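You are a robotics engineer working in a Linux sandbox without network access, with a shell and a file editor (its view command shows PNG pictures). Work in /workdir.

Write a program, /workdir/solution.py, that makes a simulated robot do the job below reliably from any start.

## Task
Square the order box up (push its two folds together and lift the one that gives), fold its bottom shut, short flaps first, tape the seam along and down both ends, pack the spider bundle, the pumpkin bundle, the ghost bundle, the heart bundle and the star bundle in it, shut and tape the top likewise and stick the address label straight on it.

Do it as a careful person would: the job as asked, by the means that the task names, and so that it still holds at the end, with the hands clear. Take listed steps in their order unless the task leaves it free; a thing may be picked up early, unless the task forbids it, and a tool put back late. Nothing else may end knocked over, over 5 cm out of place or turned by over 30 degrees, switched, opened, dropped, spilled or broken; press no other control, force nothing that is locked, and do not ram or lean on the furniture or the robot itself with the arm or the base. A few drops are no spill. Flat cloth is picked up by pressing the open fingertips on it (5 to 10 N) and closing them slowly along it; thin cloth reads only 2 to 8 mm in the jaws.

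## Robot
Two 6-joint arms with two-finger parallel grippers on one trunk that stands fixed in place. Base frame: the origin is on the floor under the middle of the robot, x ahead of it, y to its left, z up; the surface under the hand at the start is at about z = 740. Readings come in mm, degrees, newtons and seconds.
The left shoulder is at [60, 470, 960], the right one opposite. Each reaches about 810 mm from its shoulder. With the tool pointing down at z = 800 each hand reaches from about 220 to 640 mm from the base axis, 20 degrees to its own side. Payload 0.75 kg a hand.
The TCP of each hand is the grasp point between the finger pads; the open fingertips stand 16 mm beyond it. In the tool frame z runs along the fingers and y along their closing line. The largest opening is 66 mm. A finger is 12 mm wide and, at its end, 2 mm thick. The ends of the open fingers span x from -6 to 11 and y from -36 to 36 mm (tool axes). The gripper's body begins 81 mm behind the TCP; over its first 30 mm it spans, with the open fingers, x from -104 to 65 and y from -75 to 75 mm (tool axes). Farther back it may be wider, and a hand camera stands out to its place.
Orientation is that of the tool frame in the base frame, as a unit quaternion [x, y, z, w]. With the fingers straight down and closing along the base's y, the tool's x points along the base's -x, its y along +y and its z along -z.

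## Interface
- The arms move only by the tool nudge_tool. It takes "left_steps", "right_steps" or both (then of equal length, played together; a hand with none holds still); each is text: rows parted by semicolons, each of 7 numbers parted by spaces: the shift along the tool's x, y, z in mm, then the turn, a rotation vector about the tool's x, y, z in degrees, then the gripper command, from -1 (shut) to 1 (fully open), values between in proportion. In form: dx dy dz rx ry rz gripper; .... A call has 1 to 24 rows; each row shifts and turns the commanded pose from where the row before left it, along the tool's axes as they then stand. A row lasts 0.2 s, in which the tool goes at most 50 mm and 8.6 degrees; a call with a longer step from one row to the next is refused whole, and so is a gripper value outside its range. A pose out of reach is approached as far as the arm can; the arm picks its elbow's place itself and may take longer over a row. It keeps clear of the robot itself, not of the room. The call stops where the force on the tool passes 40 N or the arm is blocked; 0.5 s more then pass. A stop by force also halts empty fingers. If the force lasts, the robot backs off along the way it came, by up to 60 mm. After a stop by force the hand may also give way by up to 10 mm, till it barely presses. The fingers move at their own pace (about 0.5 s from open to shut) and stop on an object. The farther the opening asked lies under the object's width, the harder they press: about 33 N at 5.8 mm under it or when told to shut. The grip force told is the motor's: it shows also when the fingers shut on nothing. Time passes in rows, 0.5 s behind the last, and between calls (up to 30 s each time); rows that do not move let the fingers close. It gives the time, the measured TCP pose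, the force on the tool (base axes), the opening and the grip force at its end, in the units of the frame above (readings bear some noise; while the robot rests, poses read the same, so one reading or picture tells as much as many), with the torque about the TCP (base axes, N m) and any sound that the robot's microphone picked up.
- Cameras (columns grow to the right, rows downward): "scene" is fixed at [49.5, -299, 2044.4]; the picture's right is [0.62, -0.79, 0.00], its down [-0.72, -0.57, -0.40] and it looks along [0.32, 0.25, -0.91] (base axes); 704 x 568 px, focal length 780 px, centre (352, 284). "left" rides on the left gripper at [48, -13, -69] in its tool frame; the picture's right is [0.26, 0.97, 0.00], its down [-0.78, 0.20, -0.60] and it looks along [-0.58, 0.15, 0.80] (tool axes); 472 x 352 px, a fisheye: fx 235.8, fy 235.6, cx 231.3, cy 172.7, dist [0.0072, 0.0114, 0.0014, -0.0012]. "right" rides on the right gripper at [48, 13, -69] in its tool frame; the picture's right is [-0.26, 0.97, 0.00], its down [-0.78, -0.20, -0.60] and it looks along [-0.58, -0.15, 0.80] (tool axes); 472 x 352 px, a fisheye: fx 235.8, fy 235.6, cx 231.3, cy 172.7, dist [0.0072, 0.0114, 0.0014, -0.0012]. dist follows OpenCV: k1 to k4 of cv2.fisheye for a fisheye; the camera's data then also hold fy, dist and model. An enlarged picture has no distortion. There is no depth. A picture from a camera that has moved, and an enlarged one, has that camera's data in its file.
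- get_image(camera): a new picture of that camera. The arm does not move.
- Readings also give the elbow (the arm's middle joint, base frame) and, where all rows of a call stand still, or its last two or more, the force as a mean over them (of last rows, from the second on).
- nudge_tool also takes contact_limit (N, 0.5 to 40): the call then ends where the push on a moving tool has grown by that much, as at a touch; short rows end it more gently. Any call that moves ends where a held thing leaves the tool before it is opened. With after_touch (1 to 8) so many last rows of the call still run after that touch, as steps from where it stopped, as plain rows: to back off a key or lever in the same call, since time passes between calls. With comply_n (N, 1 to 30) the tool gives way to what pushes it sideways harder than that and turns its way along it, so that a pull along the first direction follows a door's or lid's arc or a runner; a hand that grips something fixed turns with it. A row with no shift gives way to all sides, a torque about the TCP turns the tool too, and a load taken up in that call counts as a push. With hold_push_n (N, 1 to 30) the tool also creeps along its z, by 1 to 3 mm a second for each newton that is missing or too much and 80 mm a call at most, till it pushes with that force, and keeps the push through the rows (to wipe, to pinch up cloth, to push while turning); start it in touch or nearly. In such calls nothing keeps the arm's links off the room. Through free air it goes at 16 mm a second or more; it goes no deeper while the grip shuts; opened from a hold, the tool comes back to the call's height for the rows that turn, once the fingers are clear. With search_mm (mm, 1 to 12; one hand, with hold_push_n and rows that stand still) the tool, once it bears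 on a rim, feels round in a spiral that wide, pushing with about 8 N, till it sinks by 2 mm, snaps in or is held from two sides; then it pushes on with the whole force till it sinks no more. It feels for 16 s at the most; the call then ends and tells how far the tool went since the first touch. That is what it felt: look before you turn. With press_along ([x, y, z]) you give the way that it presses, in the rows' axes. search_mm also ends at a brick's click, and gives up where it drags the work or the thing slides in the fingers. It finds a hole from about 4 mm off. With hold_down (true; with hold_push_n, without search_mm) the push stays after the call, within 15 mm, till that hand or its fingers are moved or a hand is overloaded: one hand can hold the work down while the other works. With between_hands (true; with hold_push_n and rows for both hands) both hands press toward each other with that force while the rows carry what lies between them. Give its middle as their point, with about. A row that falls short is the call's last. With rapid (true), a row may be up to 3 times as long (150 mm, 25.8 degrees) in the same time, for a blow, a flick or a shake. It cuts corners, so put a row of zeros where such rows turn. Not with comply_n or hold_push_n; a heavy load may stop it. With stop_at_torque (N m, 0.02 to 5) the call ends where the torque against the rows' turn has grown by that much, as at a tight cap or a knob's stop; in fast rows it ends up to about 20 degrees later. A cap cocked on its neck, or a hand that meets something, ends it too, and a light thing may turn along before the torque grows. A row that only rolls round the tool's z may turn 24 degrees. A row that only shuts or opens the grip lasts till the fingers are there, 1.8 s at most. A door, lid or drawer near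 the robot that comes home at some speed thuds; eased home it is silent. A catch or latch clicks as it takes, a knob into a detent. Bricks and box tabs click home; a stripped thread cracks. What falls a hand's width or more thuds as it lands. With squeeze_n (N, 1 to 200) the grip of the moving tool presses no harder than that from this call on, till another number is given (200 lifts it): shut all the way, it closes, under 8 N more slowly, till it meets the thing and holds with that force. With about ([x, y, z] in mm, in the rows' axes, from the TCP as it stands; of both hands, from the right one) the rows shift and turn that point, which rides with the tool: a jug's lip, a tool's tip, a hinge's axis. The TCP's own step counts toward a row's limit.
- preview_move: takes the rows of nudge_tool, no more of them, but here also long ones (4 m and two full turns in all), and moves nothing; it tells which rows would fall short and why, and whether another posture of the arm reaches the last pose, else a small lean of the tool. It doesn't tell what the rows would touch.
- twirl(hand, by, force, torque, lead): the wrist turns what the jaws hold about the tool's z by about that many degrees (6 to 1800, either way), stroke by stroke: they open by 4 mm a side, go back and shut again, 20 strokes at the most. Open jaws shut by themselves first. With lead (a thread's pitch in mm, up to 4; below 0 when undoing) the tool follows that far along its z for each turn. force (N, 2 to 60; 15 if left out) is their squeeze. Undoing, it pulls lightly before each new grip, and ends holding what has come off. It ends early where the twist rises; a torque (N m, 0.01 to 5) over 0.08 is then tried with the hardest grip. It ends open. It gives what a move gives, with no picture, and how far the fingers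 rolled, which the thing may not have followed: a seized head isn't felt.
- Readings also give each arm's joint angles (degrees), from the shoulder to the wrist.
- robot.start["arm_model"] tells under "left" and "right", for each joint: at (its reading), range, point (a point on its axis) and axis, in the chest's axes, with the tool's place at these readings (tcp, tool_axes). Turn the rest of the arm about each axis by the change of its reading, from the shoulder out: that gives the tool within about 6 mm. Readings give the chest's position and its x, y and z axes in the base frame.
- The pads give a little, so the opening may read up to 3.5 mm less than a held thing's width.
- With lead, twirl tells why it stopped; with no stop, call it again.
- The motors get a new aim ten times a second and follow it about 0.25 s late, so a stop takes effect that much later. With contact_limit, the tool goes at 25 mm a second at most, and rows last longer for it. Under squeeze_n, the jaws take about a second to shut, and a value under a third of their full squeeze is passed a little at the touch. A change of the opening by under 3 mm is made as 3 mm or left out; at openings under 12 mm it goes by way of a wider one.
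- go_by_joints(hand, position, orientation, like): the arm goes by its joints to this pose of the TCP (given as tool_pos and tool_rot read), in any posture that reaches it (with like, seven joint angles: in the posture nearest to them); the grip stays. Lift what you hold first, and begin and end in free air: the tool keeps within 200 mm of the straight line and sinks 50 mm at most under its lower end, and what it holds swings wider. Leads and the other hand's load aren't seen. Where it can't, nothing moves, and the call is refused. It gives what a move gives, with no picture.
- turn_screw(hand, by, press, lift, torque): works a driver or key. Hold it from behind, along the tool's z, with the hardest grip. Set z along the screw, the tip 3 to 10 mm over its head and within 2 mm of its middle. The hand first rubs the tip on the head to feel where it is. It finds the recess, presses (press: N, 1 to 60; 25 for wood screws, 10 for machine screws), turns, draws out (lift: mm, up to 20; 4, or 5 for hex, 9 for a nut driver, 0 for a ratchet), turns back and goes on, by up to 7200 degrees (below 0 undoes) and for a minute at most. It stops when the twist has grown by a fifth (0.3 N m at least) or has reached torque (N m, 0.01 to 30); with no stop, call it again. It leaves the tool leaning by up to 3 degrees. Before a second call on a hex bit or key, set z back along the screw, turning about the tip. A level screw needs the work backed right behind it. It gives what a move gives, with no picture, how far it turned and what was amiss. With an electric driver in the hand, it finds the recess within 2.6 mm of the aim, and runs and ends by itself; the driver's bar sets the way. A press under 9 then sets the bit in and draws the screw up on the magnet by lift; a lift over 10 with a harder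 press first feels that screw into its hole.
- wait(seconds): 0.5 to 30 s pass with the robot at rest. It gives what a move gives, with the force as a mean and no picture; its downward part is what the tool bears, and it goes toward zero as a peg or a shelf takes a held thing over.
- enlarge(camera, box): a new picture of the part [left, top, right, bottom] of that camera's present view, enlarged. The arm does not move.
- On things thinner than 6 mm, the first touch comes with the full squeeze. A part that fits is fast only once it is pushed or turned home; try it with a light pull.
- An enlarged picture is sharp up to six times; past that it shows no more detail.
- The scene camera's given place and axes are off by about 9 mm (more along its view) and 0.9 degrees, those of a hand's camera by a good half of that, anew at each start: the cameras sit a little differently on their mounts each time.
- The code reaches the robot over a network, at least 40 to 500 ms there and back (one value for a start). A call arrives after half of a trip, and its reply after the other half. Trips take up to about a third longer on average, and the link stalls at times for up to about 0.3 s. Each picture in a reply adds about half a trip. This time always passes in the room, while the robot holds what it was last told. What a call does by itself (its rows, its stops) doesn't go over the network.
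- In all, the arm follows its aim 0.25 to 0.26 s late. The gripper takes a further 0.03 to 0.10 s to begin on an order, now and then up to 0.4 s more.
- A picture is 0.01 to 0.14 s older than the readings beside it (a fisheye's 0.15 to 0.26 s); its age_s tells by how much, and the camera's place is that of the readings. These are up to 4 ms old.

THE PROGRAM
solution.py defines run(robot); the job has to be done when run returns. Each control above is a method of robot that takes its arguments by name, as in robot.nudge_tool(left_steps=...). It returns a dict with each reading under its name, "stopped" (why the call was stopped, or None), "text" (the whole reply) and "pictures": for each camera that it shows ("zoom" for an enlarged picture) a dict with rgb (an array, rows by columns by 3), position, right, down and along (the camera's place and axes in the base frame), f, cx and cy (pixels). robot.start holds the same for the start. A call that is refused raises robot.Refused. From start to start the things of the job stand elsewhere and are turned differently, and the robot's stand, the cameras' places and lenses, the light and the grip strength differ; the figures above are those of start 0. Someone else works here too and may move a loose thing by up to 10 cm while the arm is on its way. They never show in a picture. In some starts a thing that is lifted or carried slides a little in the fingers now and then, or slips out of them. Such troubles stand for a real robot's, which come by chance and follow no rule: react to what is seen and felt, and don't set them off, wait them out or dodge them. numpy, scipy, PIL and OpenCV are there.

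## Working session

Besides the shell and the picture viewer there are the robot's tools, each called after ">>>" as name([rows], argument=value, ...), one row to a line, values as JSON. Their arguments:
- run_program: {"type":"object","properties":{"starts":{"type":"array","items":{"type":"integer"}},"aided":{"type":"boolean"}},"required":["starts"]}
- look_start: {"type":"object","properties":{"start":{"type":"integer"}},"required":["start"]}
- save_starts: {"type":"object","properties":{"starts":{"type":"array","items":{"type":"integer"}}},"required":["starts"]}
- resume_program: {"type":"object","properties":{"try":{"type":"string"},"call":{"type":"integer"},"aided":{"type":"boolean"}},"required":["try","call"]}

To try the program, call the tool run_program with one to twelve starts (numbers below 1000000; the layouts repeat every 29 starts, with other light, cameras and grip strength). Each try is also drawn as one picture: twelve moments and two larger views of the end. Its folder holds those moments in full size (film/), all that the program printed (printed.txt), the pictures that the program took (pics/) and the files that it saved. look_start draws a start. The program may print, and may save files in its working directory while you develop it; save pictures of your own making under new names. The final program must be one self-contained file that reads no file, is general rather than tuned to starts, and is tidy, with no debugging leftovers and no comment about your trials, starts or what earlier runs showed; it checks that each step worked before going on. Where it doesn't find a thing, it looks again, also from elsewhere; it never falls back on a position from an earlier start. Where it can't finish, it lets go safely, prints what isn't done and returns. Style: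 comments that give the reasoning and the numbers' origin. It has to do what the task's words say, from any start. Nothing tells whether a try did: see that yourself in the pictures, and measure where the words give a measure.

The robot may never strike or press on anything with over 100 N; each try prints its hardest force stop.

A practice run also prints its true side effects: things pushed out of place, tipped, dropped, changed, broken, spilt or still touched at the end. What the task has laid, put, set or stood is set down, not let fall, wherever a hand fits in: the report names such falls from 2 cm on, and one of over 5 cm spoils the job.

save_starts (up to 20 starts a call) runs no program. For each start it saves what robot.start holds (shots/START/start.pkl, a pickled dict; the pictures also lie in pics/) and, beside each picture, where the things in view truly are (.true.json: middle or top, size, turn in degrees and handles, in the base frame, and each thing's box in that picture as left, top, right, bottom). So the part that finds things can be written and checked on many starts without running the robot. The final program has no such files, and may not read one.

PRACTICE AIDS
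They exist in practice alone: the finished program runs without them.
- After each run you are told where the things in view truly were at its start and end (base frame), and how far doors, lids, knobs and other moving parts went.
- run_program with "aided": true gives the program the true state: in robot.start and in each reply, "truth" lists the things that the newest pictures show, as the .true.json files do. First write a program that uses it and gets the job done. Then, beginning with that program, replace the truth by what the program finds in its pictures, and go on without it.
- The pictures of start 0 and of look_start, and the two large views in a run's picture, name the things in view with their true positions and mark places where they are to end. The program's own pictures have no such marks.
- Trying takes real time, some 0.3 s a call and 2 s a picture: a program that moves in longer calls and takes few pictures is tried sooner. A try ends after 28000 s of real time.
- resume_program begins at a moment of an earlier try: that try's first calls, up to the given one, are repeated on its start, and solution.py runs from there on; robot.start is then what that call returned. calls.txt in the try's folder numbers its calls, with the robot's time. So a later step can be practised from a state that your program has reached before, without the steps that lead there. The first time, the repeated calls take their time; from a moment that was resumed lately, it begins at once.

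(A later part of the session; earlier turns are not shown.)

```bash
cd /workdir && ls -la . src dev && wc -l src/*.py && cat build.sh
```

```text
.:
total 68
drwxr-xr-x  9 agent agent  4096 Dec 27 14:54 .
drwxr-xr-x 22 root  root   4096 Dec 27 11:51 ..
-rwxr-xr-x  1 agent agent   258 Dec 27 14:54 build.sh
drwxr-xr-x  2 agent agent  4096 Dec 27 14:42 dev
-rw-r--r--  1 agent agent   829 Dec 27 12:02 mont.py
drwxr-xr-x  2 agent agent  4096 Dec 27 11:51 pics
drwxr-xr-x 42 agent agent  4096 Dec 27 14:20 runs
drwxr-xr-x 31 agent agent  4096 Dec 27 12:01 shots
-rw-r--r--  1 agent agent 14166 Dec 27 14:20 solution.py
drwxr-xr-x  2 agent agent  4096 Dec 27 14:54 src
drwxr-xr-x  3 agent agent  4096 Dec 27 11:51 start0
drwxr-xr-x  2 agent agent  4096 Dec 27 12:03 v

dev:
total 248
drwxr-xr-x 2 agent agent  4096 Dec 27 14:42 .
drwxr-xr-x 9 agent agent  4096 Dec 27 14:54 ..
-rw-r--r-- 1 agent agent  1845 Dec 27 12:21 an_ident.py
-rw-r--r-- 1 agent agent  2533 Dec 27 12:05 base.py
-rw-r--r-- 1 agent agent  6218 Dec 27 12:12 bot0.py
-rw-r--r-- 1 agent agent 10311 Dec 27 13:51 bot1.py
-rw-r--r-- 1 agent agent  1322 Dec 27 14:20 c1.py
-rw-r--r-- 1 agent agent 97907 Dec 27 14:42 cal.pkl
-rw-r--r-- 1 agent agent  2593 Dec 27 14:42 cal1.py
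-rw-r--r-- 1 agent agent  2179 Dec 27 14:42 cal2.py
-rw-r--r-- 1 agent agent   915 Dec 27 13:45 dry.py
-rw-r--r-- 1 agent agent  1582 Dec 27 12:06 e1.py
-rw-r--r-- 1 agent agent  1011 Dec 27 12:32 e2.py
-rw-r--r-- 1 agent agent  1457 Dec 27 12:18 e3.py
-rw-r--r-- 1 agent agent  7902 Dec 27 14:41 fit0.py
-rw-r--r-- 1 agent agent  1021 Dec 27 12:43 g1.py
-rw-r--r-- 1 agent agent   714 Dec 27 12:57 g2.py
-rw-r--r-- 1 agent agent   680 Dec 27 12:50 gun.py
-rw-r--r-- 1 agent agent   917 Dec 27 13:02 p1.py
-rw-r--r-- 1 agent agent   884 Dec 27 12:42 reach.py
-rw-r--r-- 1 agent agent  1384 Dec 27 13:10 t1.py
-rw-r--r-- 1 agent agent   788 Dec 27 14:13 t10.py
-rw-r--r-- 1 agent agent   292 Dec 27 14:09 t11.py
-rw-r--r-- 1 agent agent  1118 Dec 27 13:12 t2.py
-rw-r--r-- 1 agent agent  1424 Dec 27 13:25 t3.py
-rw-r--r-- 1 agent agent  1580 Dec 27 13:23 t4.py
-rw-r--r-- 1 agent agent  1289 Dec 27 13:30 t5.py
-rw-r--r-- 1 agent agent  1210 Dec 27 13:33 t6.py
-rw-r--r-- 1 agent agent  1352 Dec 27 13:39 t7.py
-rw-r--r-- 1 agent agent  2256 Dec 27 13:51 t8.py
-rw-r--r-- 1 agent agent  1508 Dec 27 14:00 t9.py
-rw-r--r-- 1 agent agent  2615 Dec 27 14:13 tb.py
-rw-r--r-- 1 agent agent   611 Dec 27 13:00 top.py
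-rw-r--r-- 1 agent agent  1425 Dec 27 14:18 truecam.py
-rw-r--r-- 1 agent agent  1161 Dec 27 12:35 vis.py

src:
total 48
drwxr-xr-x 2 agent agent  4096 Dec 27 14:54 .
drwxr-xr-x 9 agent agent  4096 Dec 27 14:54 ..
-rw-r--r-- 1 agent agent  7338 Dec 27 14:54 1_base.py
-rw-r--r-- 1 agent agent 17987 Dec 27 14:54 2_vision.py
-rw-r--r-- 1 agent agent 12076 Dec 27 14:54 3_motion.py
  205 src/1_base.py
  353 src/2_vision.py
  229 src/3_motion.py
  787 total
#!/bin/sh
# ./build.sh [extra dev files]: src + dev hooks -> solution.py ;  ./build.sh final: src alone
cd /workdir
if [ "$1" = final ]; then cat src/*.py > solution.py; else cat src/*.py dev/hooks.py "$@" > solution.py; fi
python3 -m py_compile solution.py
```

```bash
cd /workdir && cat src/1_base.py
```

```text
import itertools
import math
import re
from typing import NamedTuple

import cv2
import numpy as np
from scipy.spatial.transform import Rotation

X, Y, Z = np.eye(3)
ZERO = np.zeros(3)
HANDS = ('left', 'right')
TABLE = 740.0


class Trouble(Exception):
    """A step did not go as planned."""


class OutOfReach(Trouble):
    """No posture of the arm gives a pose; nothing has moved."""


# ---------------------------------------------------------------- geometry

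def norm(v):
    return np.linalg.norm(v, axis=-1)


def unit(v):
    v = np.asarray(v, float)
    return v / norm(v)[..., None]


def sin(deg):
    return np.sin(np.radians(deg))


def cos(deg):
    return np.cos(np.radians(deg))


def wrap(deg, period=360):
    return (deg + period / 2) % period - period / 2


def heading(deg):
    return np.array([cos(deg), sin(deg), 0.0])


def yaw_of(v):
    return math.degrees(math.atan2(v[1], v[0]))


def level(v):
    return np.asarray(v, float) * [1, 1, 0]


def turn(vector):
    """The rotation matrix of a rotation vector."""
    return cv2.Rodrigues(np.radians(np.asarray(vector, float)))[0]


def turn_of(R):
    """The rotation vector of a rotation matrix."""
    return np.degrees(Rotation.from_matrix(R).as_rotvec())


def spin(axis, deg):
    """Rotation matrices about the coordinate axis 0, 1 or 2, for any array of angles."""
    i, j = (axis + 1) % 3, (axis + 2) % 3
    R = np.zeros(np.shape(deg) + (3, 3))
    R[..., axis, axis] = 1
    R[..., i, i] = R[..., j, j] = cos(deg)
    R[..., j, i], R[..., i, j] = sin(deg), -sin(deg)
    return R


def frame(z, x=None, y=None):
    """Tool axes with the fingers along z, and x or y as near as may be to the one given."""
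    z = unit(z)
    y = unit(np.cross(z, x if y is None else np.cross(y, z)))
    return np.column_stack([np.cross(y, z), y, z])


def leaning(*leans):
    """The fingers' direction when the wrist leans from the vertical by (level direction, angle) pairs."""
    return unit(-Z - sum(d * sin(a) / cos(a) for d, a in leans))


class Pose(NamedTuple):
    """A pose of the point between the fingertips, the opening (None: as it is) and the push to exert."""
    p: np.ndarray
    R: np.ndarray
    gap: float = None
    push: np.ndarray = ZERO

    def moved(self, shift):
        return self._replace(p=self.p + shift)

    def but(self, **changes):
        return self._replace(**changes)

    def toward(self, other, t):
        return Pose(self.p + (other.p - self.p) * t, self.R @ turn(t * turn_of(self.R.T @ other.R)),
                    self.gap if other.gap is None else other.gap, self.push + (other.push - self.push) * t)

    def steps_to(self, other, mm, deg):
        return math.ceil(max(norm(other.p - self.p) / mm, norm(turn_of(self.R.T @ other.R)) / deg, 1))


class Solids(NamedTuple):
    """Cuboids: their middles, axes and half sizes."""
    middle: np.ndarray
    axes: np.ndarray
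    half: np.ndarray

    @staticmethod
    def of(items):
        return Solids(*(np.array(column, float) for column in zip(*items)))

    def placed(self, p, R):
        return Solids(p + self.middle @ R.T, R @ self.axes, self.half)

    def plus(self, other):
        return Solids(*(np.concatenate(pair) for pair in zip(self, other)))

    def distance(self, points):
        """From each point to the nearest cuboid; below 0 inside."""
        out = np.abs((points.reshape(-1, 3) - self.middle[:, None]) @ self.axes) - self.half[:, None]
        return (norm(np.maximum(out, 0)) + np.minimum(out.max(-1), 0)).min(0).reshape(points.shape[:-1])

    def depth(self, eye, rays):
        """How far each ray goes to the first cuboid; infinite if it misses them all."""
        start = (eye - self.middle)[:, None] @ self.axes
        along = rays.reshape(-1, 3) @ self.axes + 1e-12
        a, b = (-self.half[:, None] - start) / along, (self.half[:, None] - start) / along
        enter, leave = np.minimum(a, b).max(-1), np.maximum(a, b).min(-1)
        return np.where((enter < leave) & (enter > 0), enter, np.inf).min(0).reshape(rays.shape[:-1])


# ---------------------------------------------------------------- the arms' build

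# Lengths and ranges as robot.start["arm_model"] gives them. The fingertips are 16 mm beyond the TCP.
SIDE = {'left': 1, 'right': -1}
SHOULDER = {hand: np.array([60.0, 470.0 * SIDE[hand], 960.0]) for hand in HANDS}
UPPER_ARM, FOREARM, TIP, HAND = np.array([60.0, 0.0, 300.0]), 300.0, 16.0, 215.7
# The wrist's bend is kept on its positive side: rows that pass through zero there shift the command.
RANGE = np.array([[-175, 175], [-104, 70], [2, 178], [-175, 175], [6, 126], [-175, 175]], float)
TOOL_AXES = spin(1, 90)
OPEN = 66.0


def links(hand, q):
    """Elbow, wrist, fingertip and tool axes for any array of six joint angles."""
    s = -SIDE[hand]
    upper = spin(2, s * q[..., 0]) @ spin(1, q[..., 1])
    lower = upper @ spin(1, q[..., 2] - 90)
    R = lower @ spin(0, s * q[..., 3]) @ spin(1, q[..., 4]) @ spin(0, s * q[..., 5]) @ TOOL_AXES
    elbow = SHOULDER[hand] + upper @ UPPER_ARM
    wrist = elbow + FOREARM * lower[..., 0]
    return elbow, wrist, wrist + HAND * R[..., 2], R


def forward(hand, q):
    return Pose(*links(hand, q)[2:])


def inverse(hand, pose):
    """The joint angles for a pose, or None where the arm is too short (5 mm are kept in hand)."""
    s, upper, offset = -SIDE[hand], norm(UPPER_ARM), yaw_of(UPPER_ARM[[2, 0]])
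    w = pose.p - HAND * pose.R[:, 2] - SHOULDER[hand]
    d = norm(w)
    if not 120 < d < upper + FOREARM - 5:
        return None
    q1 = math.degrees(math.acos(w[2] / d) - math.acos((upper ** 2 + d * d - FOREARM ** 2) / (2 * upper * d))) - offset
    q2 = 180 + offset - math.degrees(math.acos((upper ** 2 + FOREARM ** 2 - d * d) / (2 * upper * FOREARM)))
    M = (spin(2, yaw_of(w)) @ spin(1, q1 + q2 - 90)).T @ pose.R @ TOOL_AXES.T
    return np.array([s * yaw_of(w), q1, q2, s * yaw_of([-M[2, 0], M[1, 0]]),
                     math.degrees(math.acos(np.clip(M[0, 0], -1, 1))), s * yaw_of([M[0, 2], M[0, 1]])])


def spare(q):
    """Degrees to the nearest end of a joint's range."""
    return -math.inf if q is None else float(np.minimum(q - RANGE[:, 0], RANGE[:, 1] - q).min())


# The hand as balls (x, y, z, radius; tool axes, from the fingertips), after the spans in its description:
# a finger (y from its pad), then the rail, the fisheye camera, the second camera, motor and wrist.
FINGER_BALLS = np.array([[0, 1, -5, 6], [2, 5, -18, 9], [5, 10, -34, 12], [7, 16, -52, 17], [9, 18, -76, 20]], float)
BODY_BALLS = np.array([[0, y, -119, 23] for y in (-53, -26, 0, 26, 53)]
                      + [[46, 0, -94, 25], [-45, 0, -145, 18], [-86, 0, -132, 26], [0, 0, -155, 40], [0, 0, -212, 40]], float)


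def balls(hand, q, gap, load=None):
    """Middles and radii of balls that cover the arm, its hand and what that holds."""
    elbow, wrist, p, R = links(hand, q)
    finger = FINGER_BALLS + [0, gap / 2, 0, 0]
    tool = np.vstack([finger, finger * [1, -1, 1, 1], BODY_BALLS] + ([] if load is None else [load]))
    t = np.linspace(0.14, 1, 7)[:, None]
    arm = [a[..., None, :] + (b - a)[..., None, :] * t for a, b in ((wrist, elbow), (elbow, SHOULDER[hand]))]
    middles = np.concatenate([p[..., None, :] + tool[:, :3] @ np.swapaxes(R, -1, -2), *arm], axis=-2)
    return middles, np.r_[tool[:, 3], [38] * 7, [52] * 7]
```

```bash
cd /workdir && cat src/2_vision.py
```

```text
# ---------------------------------------------------------------- pictures

class View:
    """A picture with its lens. An 'eye' is the camera's Pose, its axes right, down and along."""

    def __init__(self, camera, picture):
        self.camera = camera
        self.rgb = cv2.GaussianBlur(picture['rgb'].astype(np.float32), (0, 0), 0.7)
        u, _, v = np.linalg.svd(np.column_stack([picture['right'], picture['down'], picture['along']]))
        self.told = Pose(np.array(picture['position'], float), u @ v)
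        self.focal = np.array([picture['f'], picture.get('fy', picture['f'])])
        self.centre = np.array([picture['cx'], picture['cy']])
        self.bulge = [*picture['dist'][::-1], 1] if picture.get('model') == 'fisheye' else None
        self.eye = self.told
        self.joints = None
        self.free = np.ones(self.rgb.shape[:2], np.float32)

    def pixels(self, points, eye=None):
        eye = eye or self.eye
        d = (points - eye.p) @ eye.R
        if self.bulge is None:
            return self.centre + self.focal * d[..., :2] / np.maximum(d[..., 2:], 1)
        r = norm(d[..., :2])[..., None] + 1e-9
        t = np.minimum(np.arctan2(r, d[..., 2:]), 1.6)
        return self.centre + self.focal * d[..., :2] / r * t * np.polyval(self.bulge, t * t)

    def rays(self, pixels, eye=None):
        a = (pixels - self.centre) / self.focal
        r = norm(a)[..., None] + 1e-9
        t = np.arctan(r)
        if self.bulge is not None:
            for _ in range(4):
                t = np.minimum(r, 1.6) / np.polyval(self.bulge, t * t)
        return np.concatenate([a / r * np.sin(t), np.cos(t)], axis=-1) @ (eye or self.eye).R.T

    def hide(self, points, grow):
        """Mark the hull of these points as showing the robot."""
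        hull = np.zeros(self.free.shape, np.uint8)
        cv2.fillConvexPoly(hull, cv2.convexHull(self.pixels(points, self.told).round().astype(np.int32)), 1)
        self.free[cv2.dilate(hull, np.ones((grow, grow), np.uint8)) > 0] = 0

    def hide_balls(self, middles, radii):
        off = middles - self.eye.p
        for px, size, ahead in zip(self.pixels(middles), radii / norm(off), unit(off) @ self.eye.R[:, 2]):
            if ahead > 0.2:
                cv2.circle(self.free, tuple(px.round().astype(int)), int(self.focal[0] * min(size, 0.8)), 0, -1)

    def sample(self, pixels):
        """Colours at an array of pixels; NaN outside the picture and on the robot."""
        pixels = pixels.astype(np.float32)
        colour, free = (cv2.remap(image, pixels[..., 0], pixels[..., 1], cv2.INTER_LINEAR) for image in (self.rgb, self.free))
        return np.where(free[..., None] > 0.99, colour, np.nan)


def log_ratio(rgb, a, b):
    """Ratios of channels hardly change with shade; the 8 grey levels calm the noise in the dark."""
    return np.log((rgb[..., a] + 8) / (rgb[..., b] + 8))


def ramp(value, low, high):
    return np.clip((value - low) / (high - low), 0, 1)


def card_like(rgb):
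    """ln(red/blue) is within 0.25 of zero for the grey table under any light, and 0.5 to 1 for card."""
    return ramp(log_ratio(rgb, 0, 2), 0.1, 0.6)


class Outline(NamedTuple):
    """Points on a model's outline: on which solid, where on it, and their pixels and outward normals."""
    solid: np.ndarray
    spot: np.ndarray
    pixel: np.ndarray
    normal: np.ndarray

    def points(self, solids):
        return solids.middle[self.solid] + (solids.axes[self.solid] @ self.spot[..., None])[..., 0]

    def only(self, keep):
        return Outline(*(column[keep] for column in self))


def outline_of(solids, view, eye, spacing=8):
    """Sample every edge of the solids, and keep what has solid on one side in the picture and none on the other."""
    rows = []
    for k, half in enumerate(solids.half):
        for a in range(3):
            n = int(2 * half[a] / spacing)
            for signs in itertools.product((-1, 1), repeat=2):
                spot = np.roll(np.column_stack([(np.arange(n) * 2 + 1) / max(n, 1) - 1, np.tile(signs, (n, 1))]), a, axis=1)
                rows.append(np.column_stack([np.full(n, k), np.full(n, a), spot * half]))
    rows = np.vstack(rows)
    solid, axis = rows[:, :2].astype(int).T
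    points = Outline(solid, rows[:, 2:], None, None).points(solids)
    pixel = view.pixels(points, eye)
    normal = unit((view.pixels(points + solids.axes[solid, :, axis], eye) - pixel)[:, ::-1] * [1, -1] + 1e-9)
    line = Outline(solid, rows[:, 2:], pixel, normal).only(np.isfinite(view.sample(pixel[None])[0, :, 0]))
    if not len(line.solid):
        return line
    probes = line.pixel[:, None] + np.array([-4, -0.4, 0.4, 4])[:, None] * line.normal[:, None]
    covered = np.isfinite(solids.depth(eye.p, view.rays(probes, eye)))
    inward = (covered == [0, 0, 1, 1]).all(1)
    line.normal[inward] *= -1
    return line.only(inward | (covered == [1, 1, 0, 0]).all(1))


def find_edges(view, line, likeness, reach):
    """Move each outline point along its normal to the nearest step from the thing to something else."""
    s = np.arange(-reach - 3, reach + 3.1, 0.5)
    rgb = view.sample(line.pixel[:, None] + s[:, None] * line.normal[:, None])
    windows = np.lib.stride_tricks.sliding_window_view(rgb, 13, axis=1)
    inner, outer = windows[..., :4].mean(-1), windows[..., -4:].mean(-1)
    step = np.nan_to_num(likeness(inner) - likeness(outer)) > 0.4
    # The edge lies where the colour is halfway between both sides: the area under the profile tells where.
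    change = (inner - outer)[..., None]
    share = ((windows - outer[..., None]) * change).sum(2) / ((change ** 2).sum(2) + 1e-6)
    off = np.nan_to_num(share.sum(-1) / 2 - 3.25, nan=9)
    cost = np.where(step & (np.abs(off) < 0.6), np.abs(s[6:-6] + off), np.inf)
    rows, best = np.arange(len(cost)), cost.argmin(1)
    found = line._replace(pixel=line.pixel + (s[6:-6][best] + off[rows, best])[:, None] * line.normal)
    return found.only(np.isfinite(cost[rows, best]))


class Fit(NamedTuple):
    x: np.ndarray
    covariance: np.ndarray
    points: int         # outline points in sight
    share: float        # the part of them that lies on an edge in the picture
    surprise: float     # how far the result is from the prior, as a squared Mahalanobis distance

    @property
    def good(self):
        return self.points > 25 and self.share > 0.6


def fit_outline(views, solids_at, eyes_at, likeness, prior, covariance, start=None, reaches=(20, 13, 8, 5, 3, 3)):
    """Bring a model's outline onto the edges in the views, weighed against a Gaussian prior on its parameters.

    The search for edges narrows from round to round, and what stays far off counts less and less.
    """
    x = np.array(prior if start is None else start, float)
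    information = np.linalg.inv(covariance)
    for reach in reaches:
        solids, eyes = solids_at(x), eyes_at(x)
        lines = [outline_of(solids, view, eye) for view, eye in zip(views, eyes)]
        edges = [find_edges(view, line, likeness, reach) if len(line.solid) else line for view, line in zip(views, lines)]

        def misses(x):
            solids = solids_at(x)
            return np.concatenate([((view.pixels(edge.points(solids), eye) - edge.pixel) * edge.normal).sum(1)
                                   for view, eye, edge in zip(views, eyes_at(x), edges)])

        miss = misses(x)
        slope = np.column_stack([(misses(x + 0.01 * e) - miss) / 0.01 for e in np.eye(len(x))])
        scale, step = max(reach / 4, 0.8), np.zeros(len(x))
        for _ in range(6):
            weight = 1 / (1 + ((miss + slope @ step) / scale) ** 2) / max(scale, 2) ** 2
            normal = slope.T @ (slope * weight[:, None]) + information
            step = -np.linalg.solve(normal, slope.T @ (weight * miss) + information @ (x - prior))
        x += step
    points = sum(len(line.solid) for line in lines)
    share = (np.abs(miss + slope @ step) < 1.5).sum() / max(points, 1)
    return Fit(x, np.linalg.inv(normal), points, share, (x - prior) @ information @ (x - prior))


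def rough_shift(views, solids, middle, likeness, mm, deg):
    """Try shifts and turns of a thing on the table; gives (x, y, yaw) of the one whose outline shows best."""
    shifts = np.linspace(-mm, mm, 2 * math.ceil(mm / 7) + 1)
    shifts = np.array(list(itertools.product(shifts, shifts, [0])))
    yaws = np.linspace(-deg, deg, 2 * math.ceil(deg / 4) + 1)
    score = -0.02 * (norm(shifts) / mm)[None] - 0.02 * np.abs(yaws / deg)[:, None]
    for view in views:
        line = outline_of(solids, view, view.eye, 16)
        if len(line.solid) < 5:
            continue
        points = line.points(solids)
        # Probes 6 mm to either side of the outline, fixed to the thing, bridge the gaps of the grid.
        aside = view.rays(line.pixel + line.normal) - view.rays(line.pixel)
        for i, yaw in enumerate(yaws):
            inner, outer = (likeness(view.sample(view.pixels(
                (points + side * unit(aside) - middle) @ spin(2, yaw).T + middle + shifts[:, None]))) for side in (-6, 6))
            score[i] += np.nan_to_num(inner - outer).mean(1)
    i, j = np.unravel_index(score.argmax(), score.shape)
    return np.array([*shifts[j, :2], yaws[i]])


class Plan:
    """Views laid onto a level plane, so that lengths and angles on it can be read off."""

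    def __init__(self, views, middle, size, mm):
        self.mm, self.origin = mm, np.array([middle[0] - size[0] / 2, middle[1] - size[1] / 2, middle[2]])
        i, j = np.meshgrid(np.arange(0, size[0], mm), np.arange(0, size[1], mm))
        points = self.origin + np.stack([i, j, 0 * i], axis=-1)
        self.rgb, best = np.full(points.shape, np.nan, np.float32), np.zeros(i.shape)
        for view in views:
            # Each point is taken from the view that looks down on it most steeply.
            rgb, steep = view.sample(view.pixels(points)), unit(view.eye.p - points)[..., 2]
            better = np.isfinite(rgb[..., 0]) & (steep > best)
            self.rgb[better], best[better] = rgb[better], steep[better]

    def point(self, column, row):
        return self.origin + [column * self.mm, row * self.mm, 0]

    def best_rectangle(self, likeness, size, yaws, rim):
        """Middle, yaw and score (1 at best) of the rectangle that is most like the thing, with a rim that is not."""
        image = np.nan_to_num(2 * likeness(self.rgb) - 1).astype(np.float32)
        r = int((norm(np.array(size)) / 2 + rim) / self.mm) + 1
        grid = np.stack(np.mgrid[-r:r + 1, -r:r + 1][::-1], axis=-1) * self.mm
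        best = (None, None, -1)
        for yaw in yaws:
            out = (np.abs(grid @ spin(2, yaw)[:2, :2]) - np.array(size) / 2).max(-1)
            inside, around = out < 0, (out >= 0) & (out < rim)
            kernel = (inside / inside.sum() - around / around.sum()).astype(np.float32) / 2
            _, score, _, at = cv2.minMaxLoc(cv2.filter2D(image, -1, kernel, borderType=cv2.BORDER_CONSTANT))
            if score > best[2]:
                best = (self.point(*at), yaw, score)
        return best


# ---------------------------------------------------------------- what is known of the robot's errors and the box

class Rig:
    """One Gaussian estimate of the errors in the readings, and of where the box stands.

    The box has known sizes and stands on a known table, so every picture of it measures the camera's true pose.
    For each arm: offsets of the six joints, shift and turn of the shoulder, shift and turn of the camera's mount.
    The spreads follow the robot's description (some mm, and 2 to 6 degrees at the hand, mostly from the wrist).
    """
    PART = {'left': np.arange(18), 'right': np.arange(18, 36), 'scene': np.arange(36, 42), 'box': np.arange(42, 45)}
    ARM_SPREAD = [0.8, 0.6, 0.6, 2.2, 1.8, 1.8, 4, 4, 4, 0.5, 0.8, 0.3, 4, 4, 4, 0.4, 0.4, 0.4]
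    PLAY = 0.25     # degrees by which each joint may lie off its reading from one picture to the next

    def __init__(self):
        self.x = np.zeros(45)
        self.covariance = np.diag(np.array(2 * self.ARM_SPREAD + [9, 9, 14, 0.6, 0.6, 0.6] + [100, 100, 30], float) ** 2)

    def tool(self, hand, q, x=None):
        """Where the fingertips truly are when the joints read q."""
        error = (self.x if x is None else x)[self.PART[hand]]
        pose, base = forward(hand, q + error[:6]), turn(error[9:12])
        return Pose(SHOULDER[hand] + error[6:9] + base @ (pose.p - SHOULDER[hand]), base @ pose.R)

    def joints(self, hand, pose):
        """What the joints will read when the fingertips truly are at this pose; None if it is out of reach."""
        error = self.x[self.PART[hand]]
        back = turn(-error[9:12])
        q = inverse(hand, Pose(SHOULDER[hand] + back @ (pose.p - SHOULDER[hand] - error[6:9]), back @ pose.R))
        return None if q is None else q - error[:6]

    def eye(self, view, x=None, play=0):
        error = (self.x if x is None else x)[self.PART[view.camera]]
        if view.camera == 'scene':
            return Pose(view.told.p + error[:3], turn(error[3:]) @ view.told.R)
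        read, true = forward(view.camera, view.joints), self.tool(view.camera, view.joints + play, x)
        return Pose(true.p + true.R @ (read.R.T @ (view.told.p - read.p) + error[12:15]),
                    true.R @ turn(error[15:]) @ read.R.T @ view.told.R)

    def loosen_box(self, mm, deg):
        part = self.PART['box']
        self.covariance[part, part] += np.array([mm, mm, deg]) ** 2


# The box, as measured in the pictures: inside 220 x 150, walls 90 high, flaps 75 long, card 3.5 thick.
# The long flaps are hinged one thickness farther out than the short ones, so that they lie on top.
HALF_LONG, HALF_WIDE, CARD, FLAP = 110.0, 75.0, 3.5, 75.0
LONG_HINGE, SHORT_HINGE = 46.5, 42.75       # from the walls' middle
FLAT = 2.0                                  # the angle between the walls of the flat box


class Box:
    """The box's shape. Its x runs along the long walls and its z toward the end that is being worked on.

    The flaps' angles (0 straight, 90 shut) go round: long at -y, short at +x, long at +y, short at -x.
    """

    def __init__(self):
        self.lying = True
        self.shear = FLAT
        self.flaps = np.zeros(4)
        self.far_flaps = 0.0

    def axes(self, yaw):
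        return spin(2, yaw) @ spin(0, 90 if self.lying else 0)

    def middle(self, place, shear=None):
        """A lying box is placed by its lowest wall, which stays put while the others swing."""
        if self.lying:
            swing = heading(self.shear if shear is None else shear) * HALF_WIDE
            return np.array([*place[:2], TABLE + CARD]) + self.axes(place[2]) @ swing
        return np.array([*place[:2], TABLE + LONG_HINGE + max(FLAP * cos(self.far_flaps) - 0.8, CARD / 2)])

    def panels(self, place, change=np.zeros(8)):
        """Walls and flaps at (x, y, yaw); change: of height, two tilts, shear and the four flaps."""
        shear = self.shear + change[3]
        across, items = heading(shear), []
        sides = ((-HALF_WIDE * across, X, HALF_LONG, LONG_HINGE), (HALF_LONG * X, across, HALF_WIDE, SHORT_HINGE),
                 (HALF_WIDE * across, -X, HALF_LONG, LONG_HINGE), (-HALF_LONG * X, -across, HALF_WIDE, SHORT_HINGE))
        for (inner, along, half, hinge), angle in zip(sides, self.flaps + change[4:]):
            out = np.array([along[1], -along[0], 0])
            wall = inner + out * CARD / 2
            items.append((wall, np.array([along, -out, Z]).T, (half + 1, CARD / 2, hinge - 0.5)))
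            for end, a in ((Z, angle), (-Z, self.far_flaps)):
                way, face = end * cos(a) - out * sin(a), out * cos(a) + end * sin(a)
                items.append((wall + end * hinge + way * (FLAP - 0.6) / 2, np.array([along, face, way]).T,
                              (half - 2, CARD / 2, (FLAP - 0.6) / 2)))
        return Solids.of(items).placed(self.middle(place, shear) + change[0] * Z,
                                       turn([change[1], change[2], 0]) @ self.axes(place[2]))


def fit_box(rig, box, views, search=None, shear=1.0, flaps=3.0, tilt=0.4):
    """Fit the box in the views and, if it is found, improve the rig's estimate and the box's shape.

    search: (mm, degrees) by which it may have moved; shear, flaps, tilt: the degrees by which these are unsure.
    """
    cameras = list(dict.fromkeys(view.camera for view in views))
    used = np.concatenate([Rig.PART[name] for name in ['box'] + cameras])
    n = len(used)
    extra = np.r_[0.7 + 2 * tilt, tilt, tilt, shear, np.broadcast_to(flaps, 4), [Rig.PLAY] * 6 * len(views)]
    if search:
        rig.loosen_box(search[0] / 2, search[1] / 2)
    covariance = np.diag(np.r_[np.zeros(n), extra ** 2])
    covariance[:n, :n] = rig.covariance[np.ix_(used, used)]
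    prior = np.r_[rig.x[used], 0 * extra]
    cache = {}

    def solids_at(x):
        key = (*x[:3], *x[n:n + 8])
        if key not in cache:
            cache[key] = box.panels(x[:3], x[n:n + 8])
        return cache[key]

    def eyes_at(x):
        full = rig.x.copy()
        full[used] = x[:n]
        return [rig.eye(view, full, play) for view, play in zip(views, x[n + 8:].reshape(-1, 6))]

    start = prior.copy()
    if search and search[0] > 8:
        start[:3] += rough_shift(views, solids_at(prior), np.r_[prior[:2], 0], card_like, *search)
    fit = fit_outline(views, solids_at, eyes_at, card_like, prior, covariance, start)
    if fit.good and fit.surprise < 60:
        # The rest of the estimate follows through its correlation with what was fitted.
        gain = rig.covariance[:, used] @ np.linalg.inv(covariance[:n, :n])
        rig.x += gain @ (fit.x - prior)[:n]
        rig.covariance += gain @ (fit.covariance - covariance)[:n, :n] @ gain.T
        box.shear += fit.x[n + 3]
        box.flaps = box.flaps + fit.x[n + 4:n + 8]
        for view, eye in zip(views, eyes_at(fit.x)):
            view.eye = eye
        return fit
    return fit._replace(share=min(fit.share, 0.6))
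```

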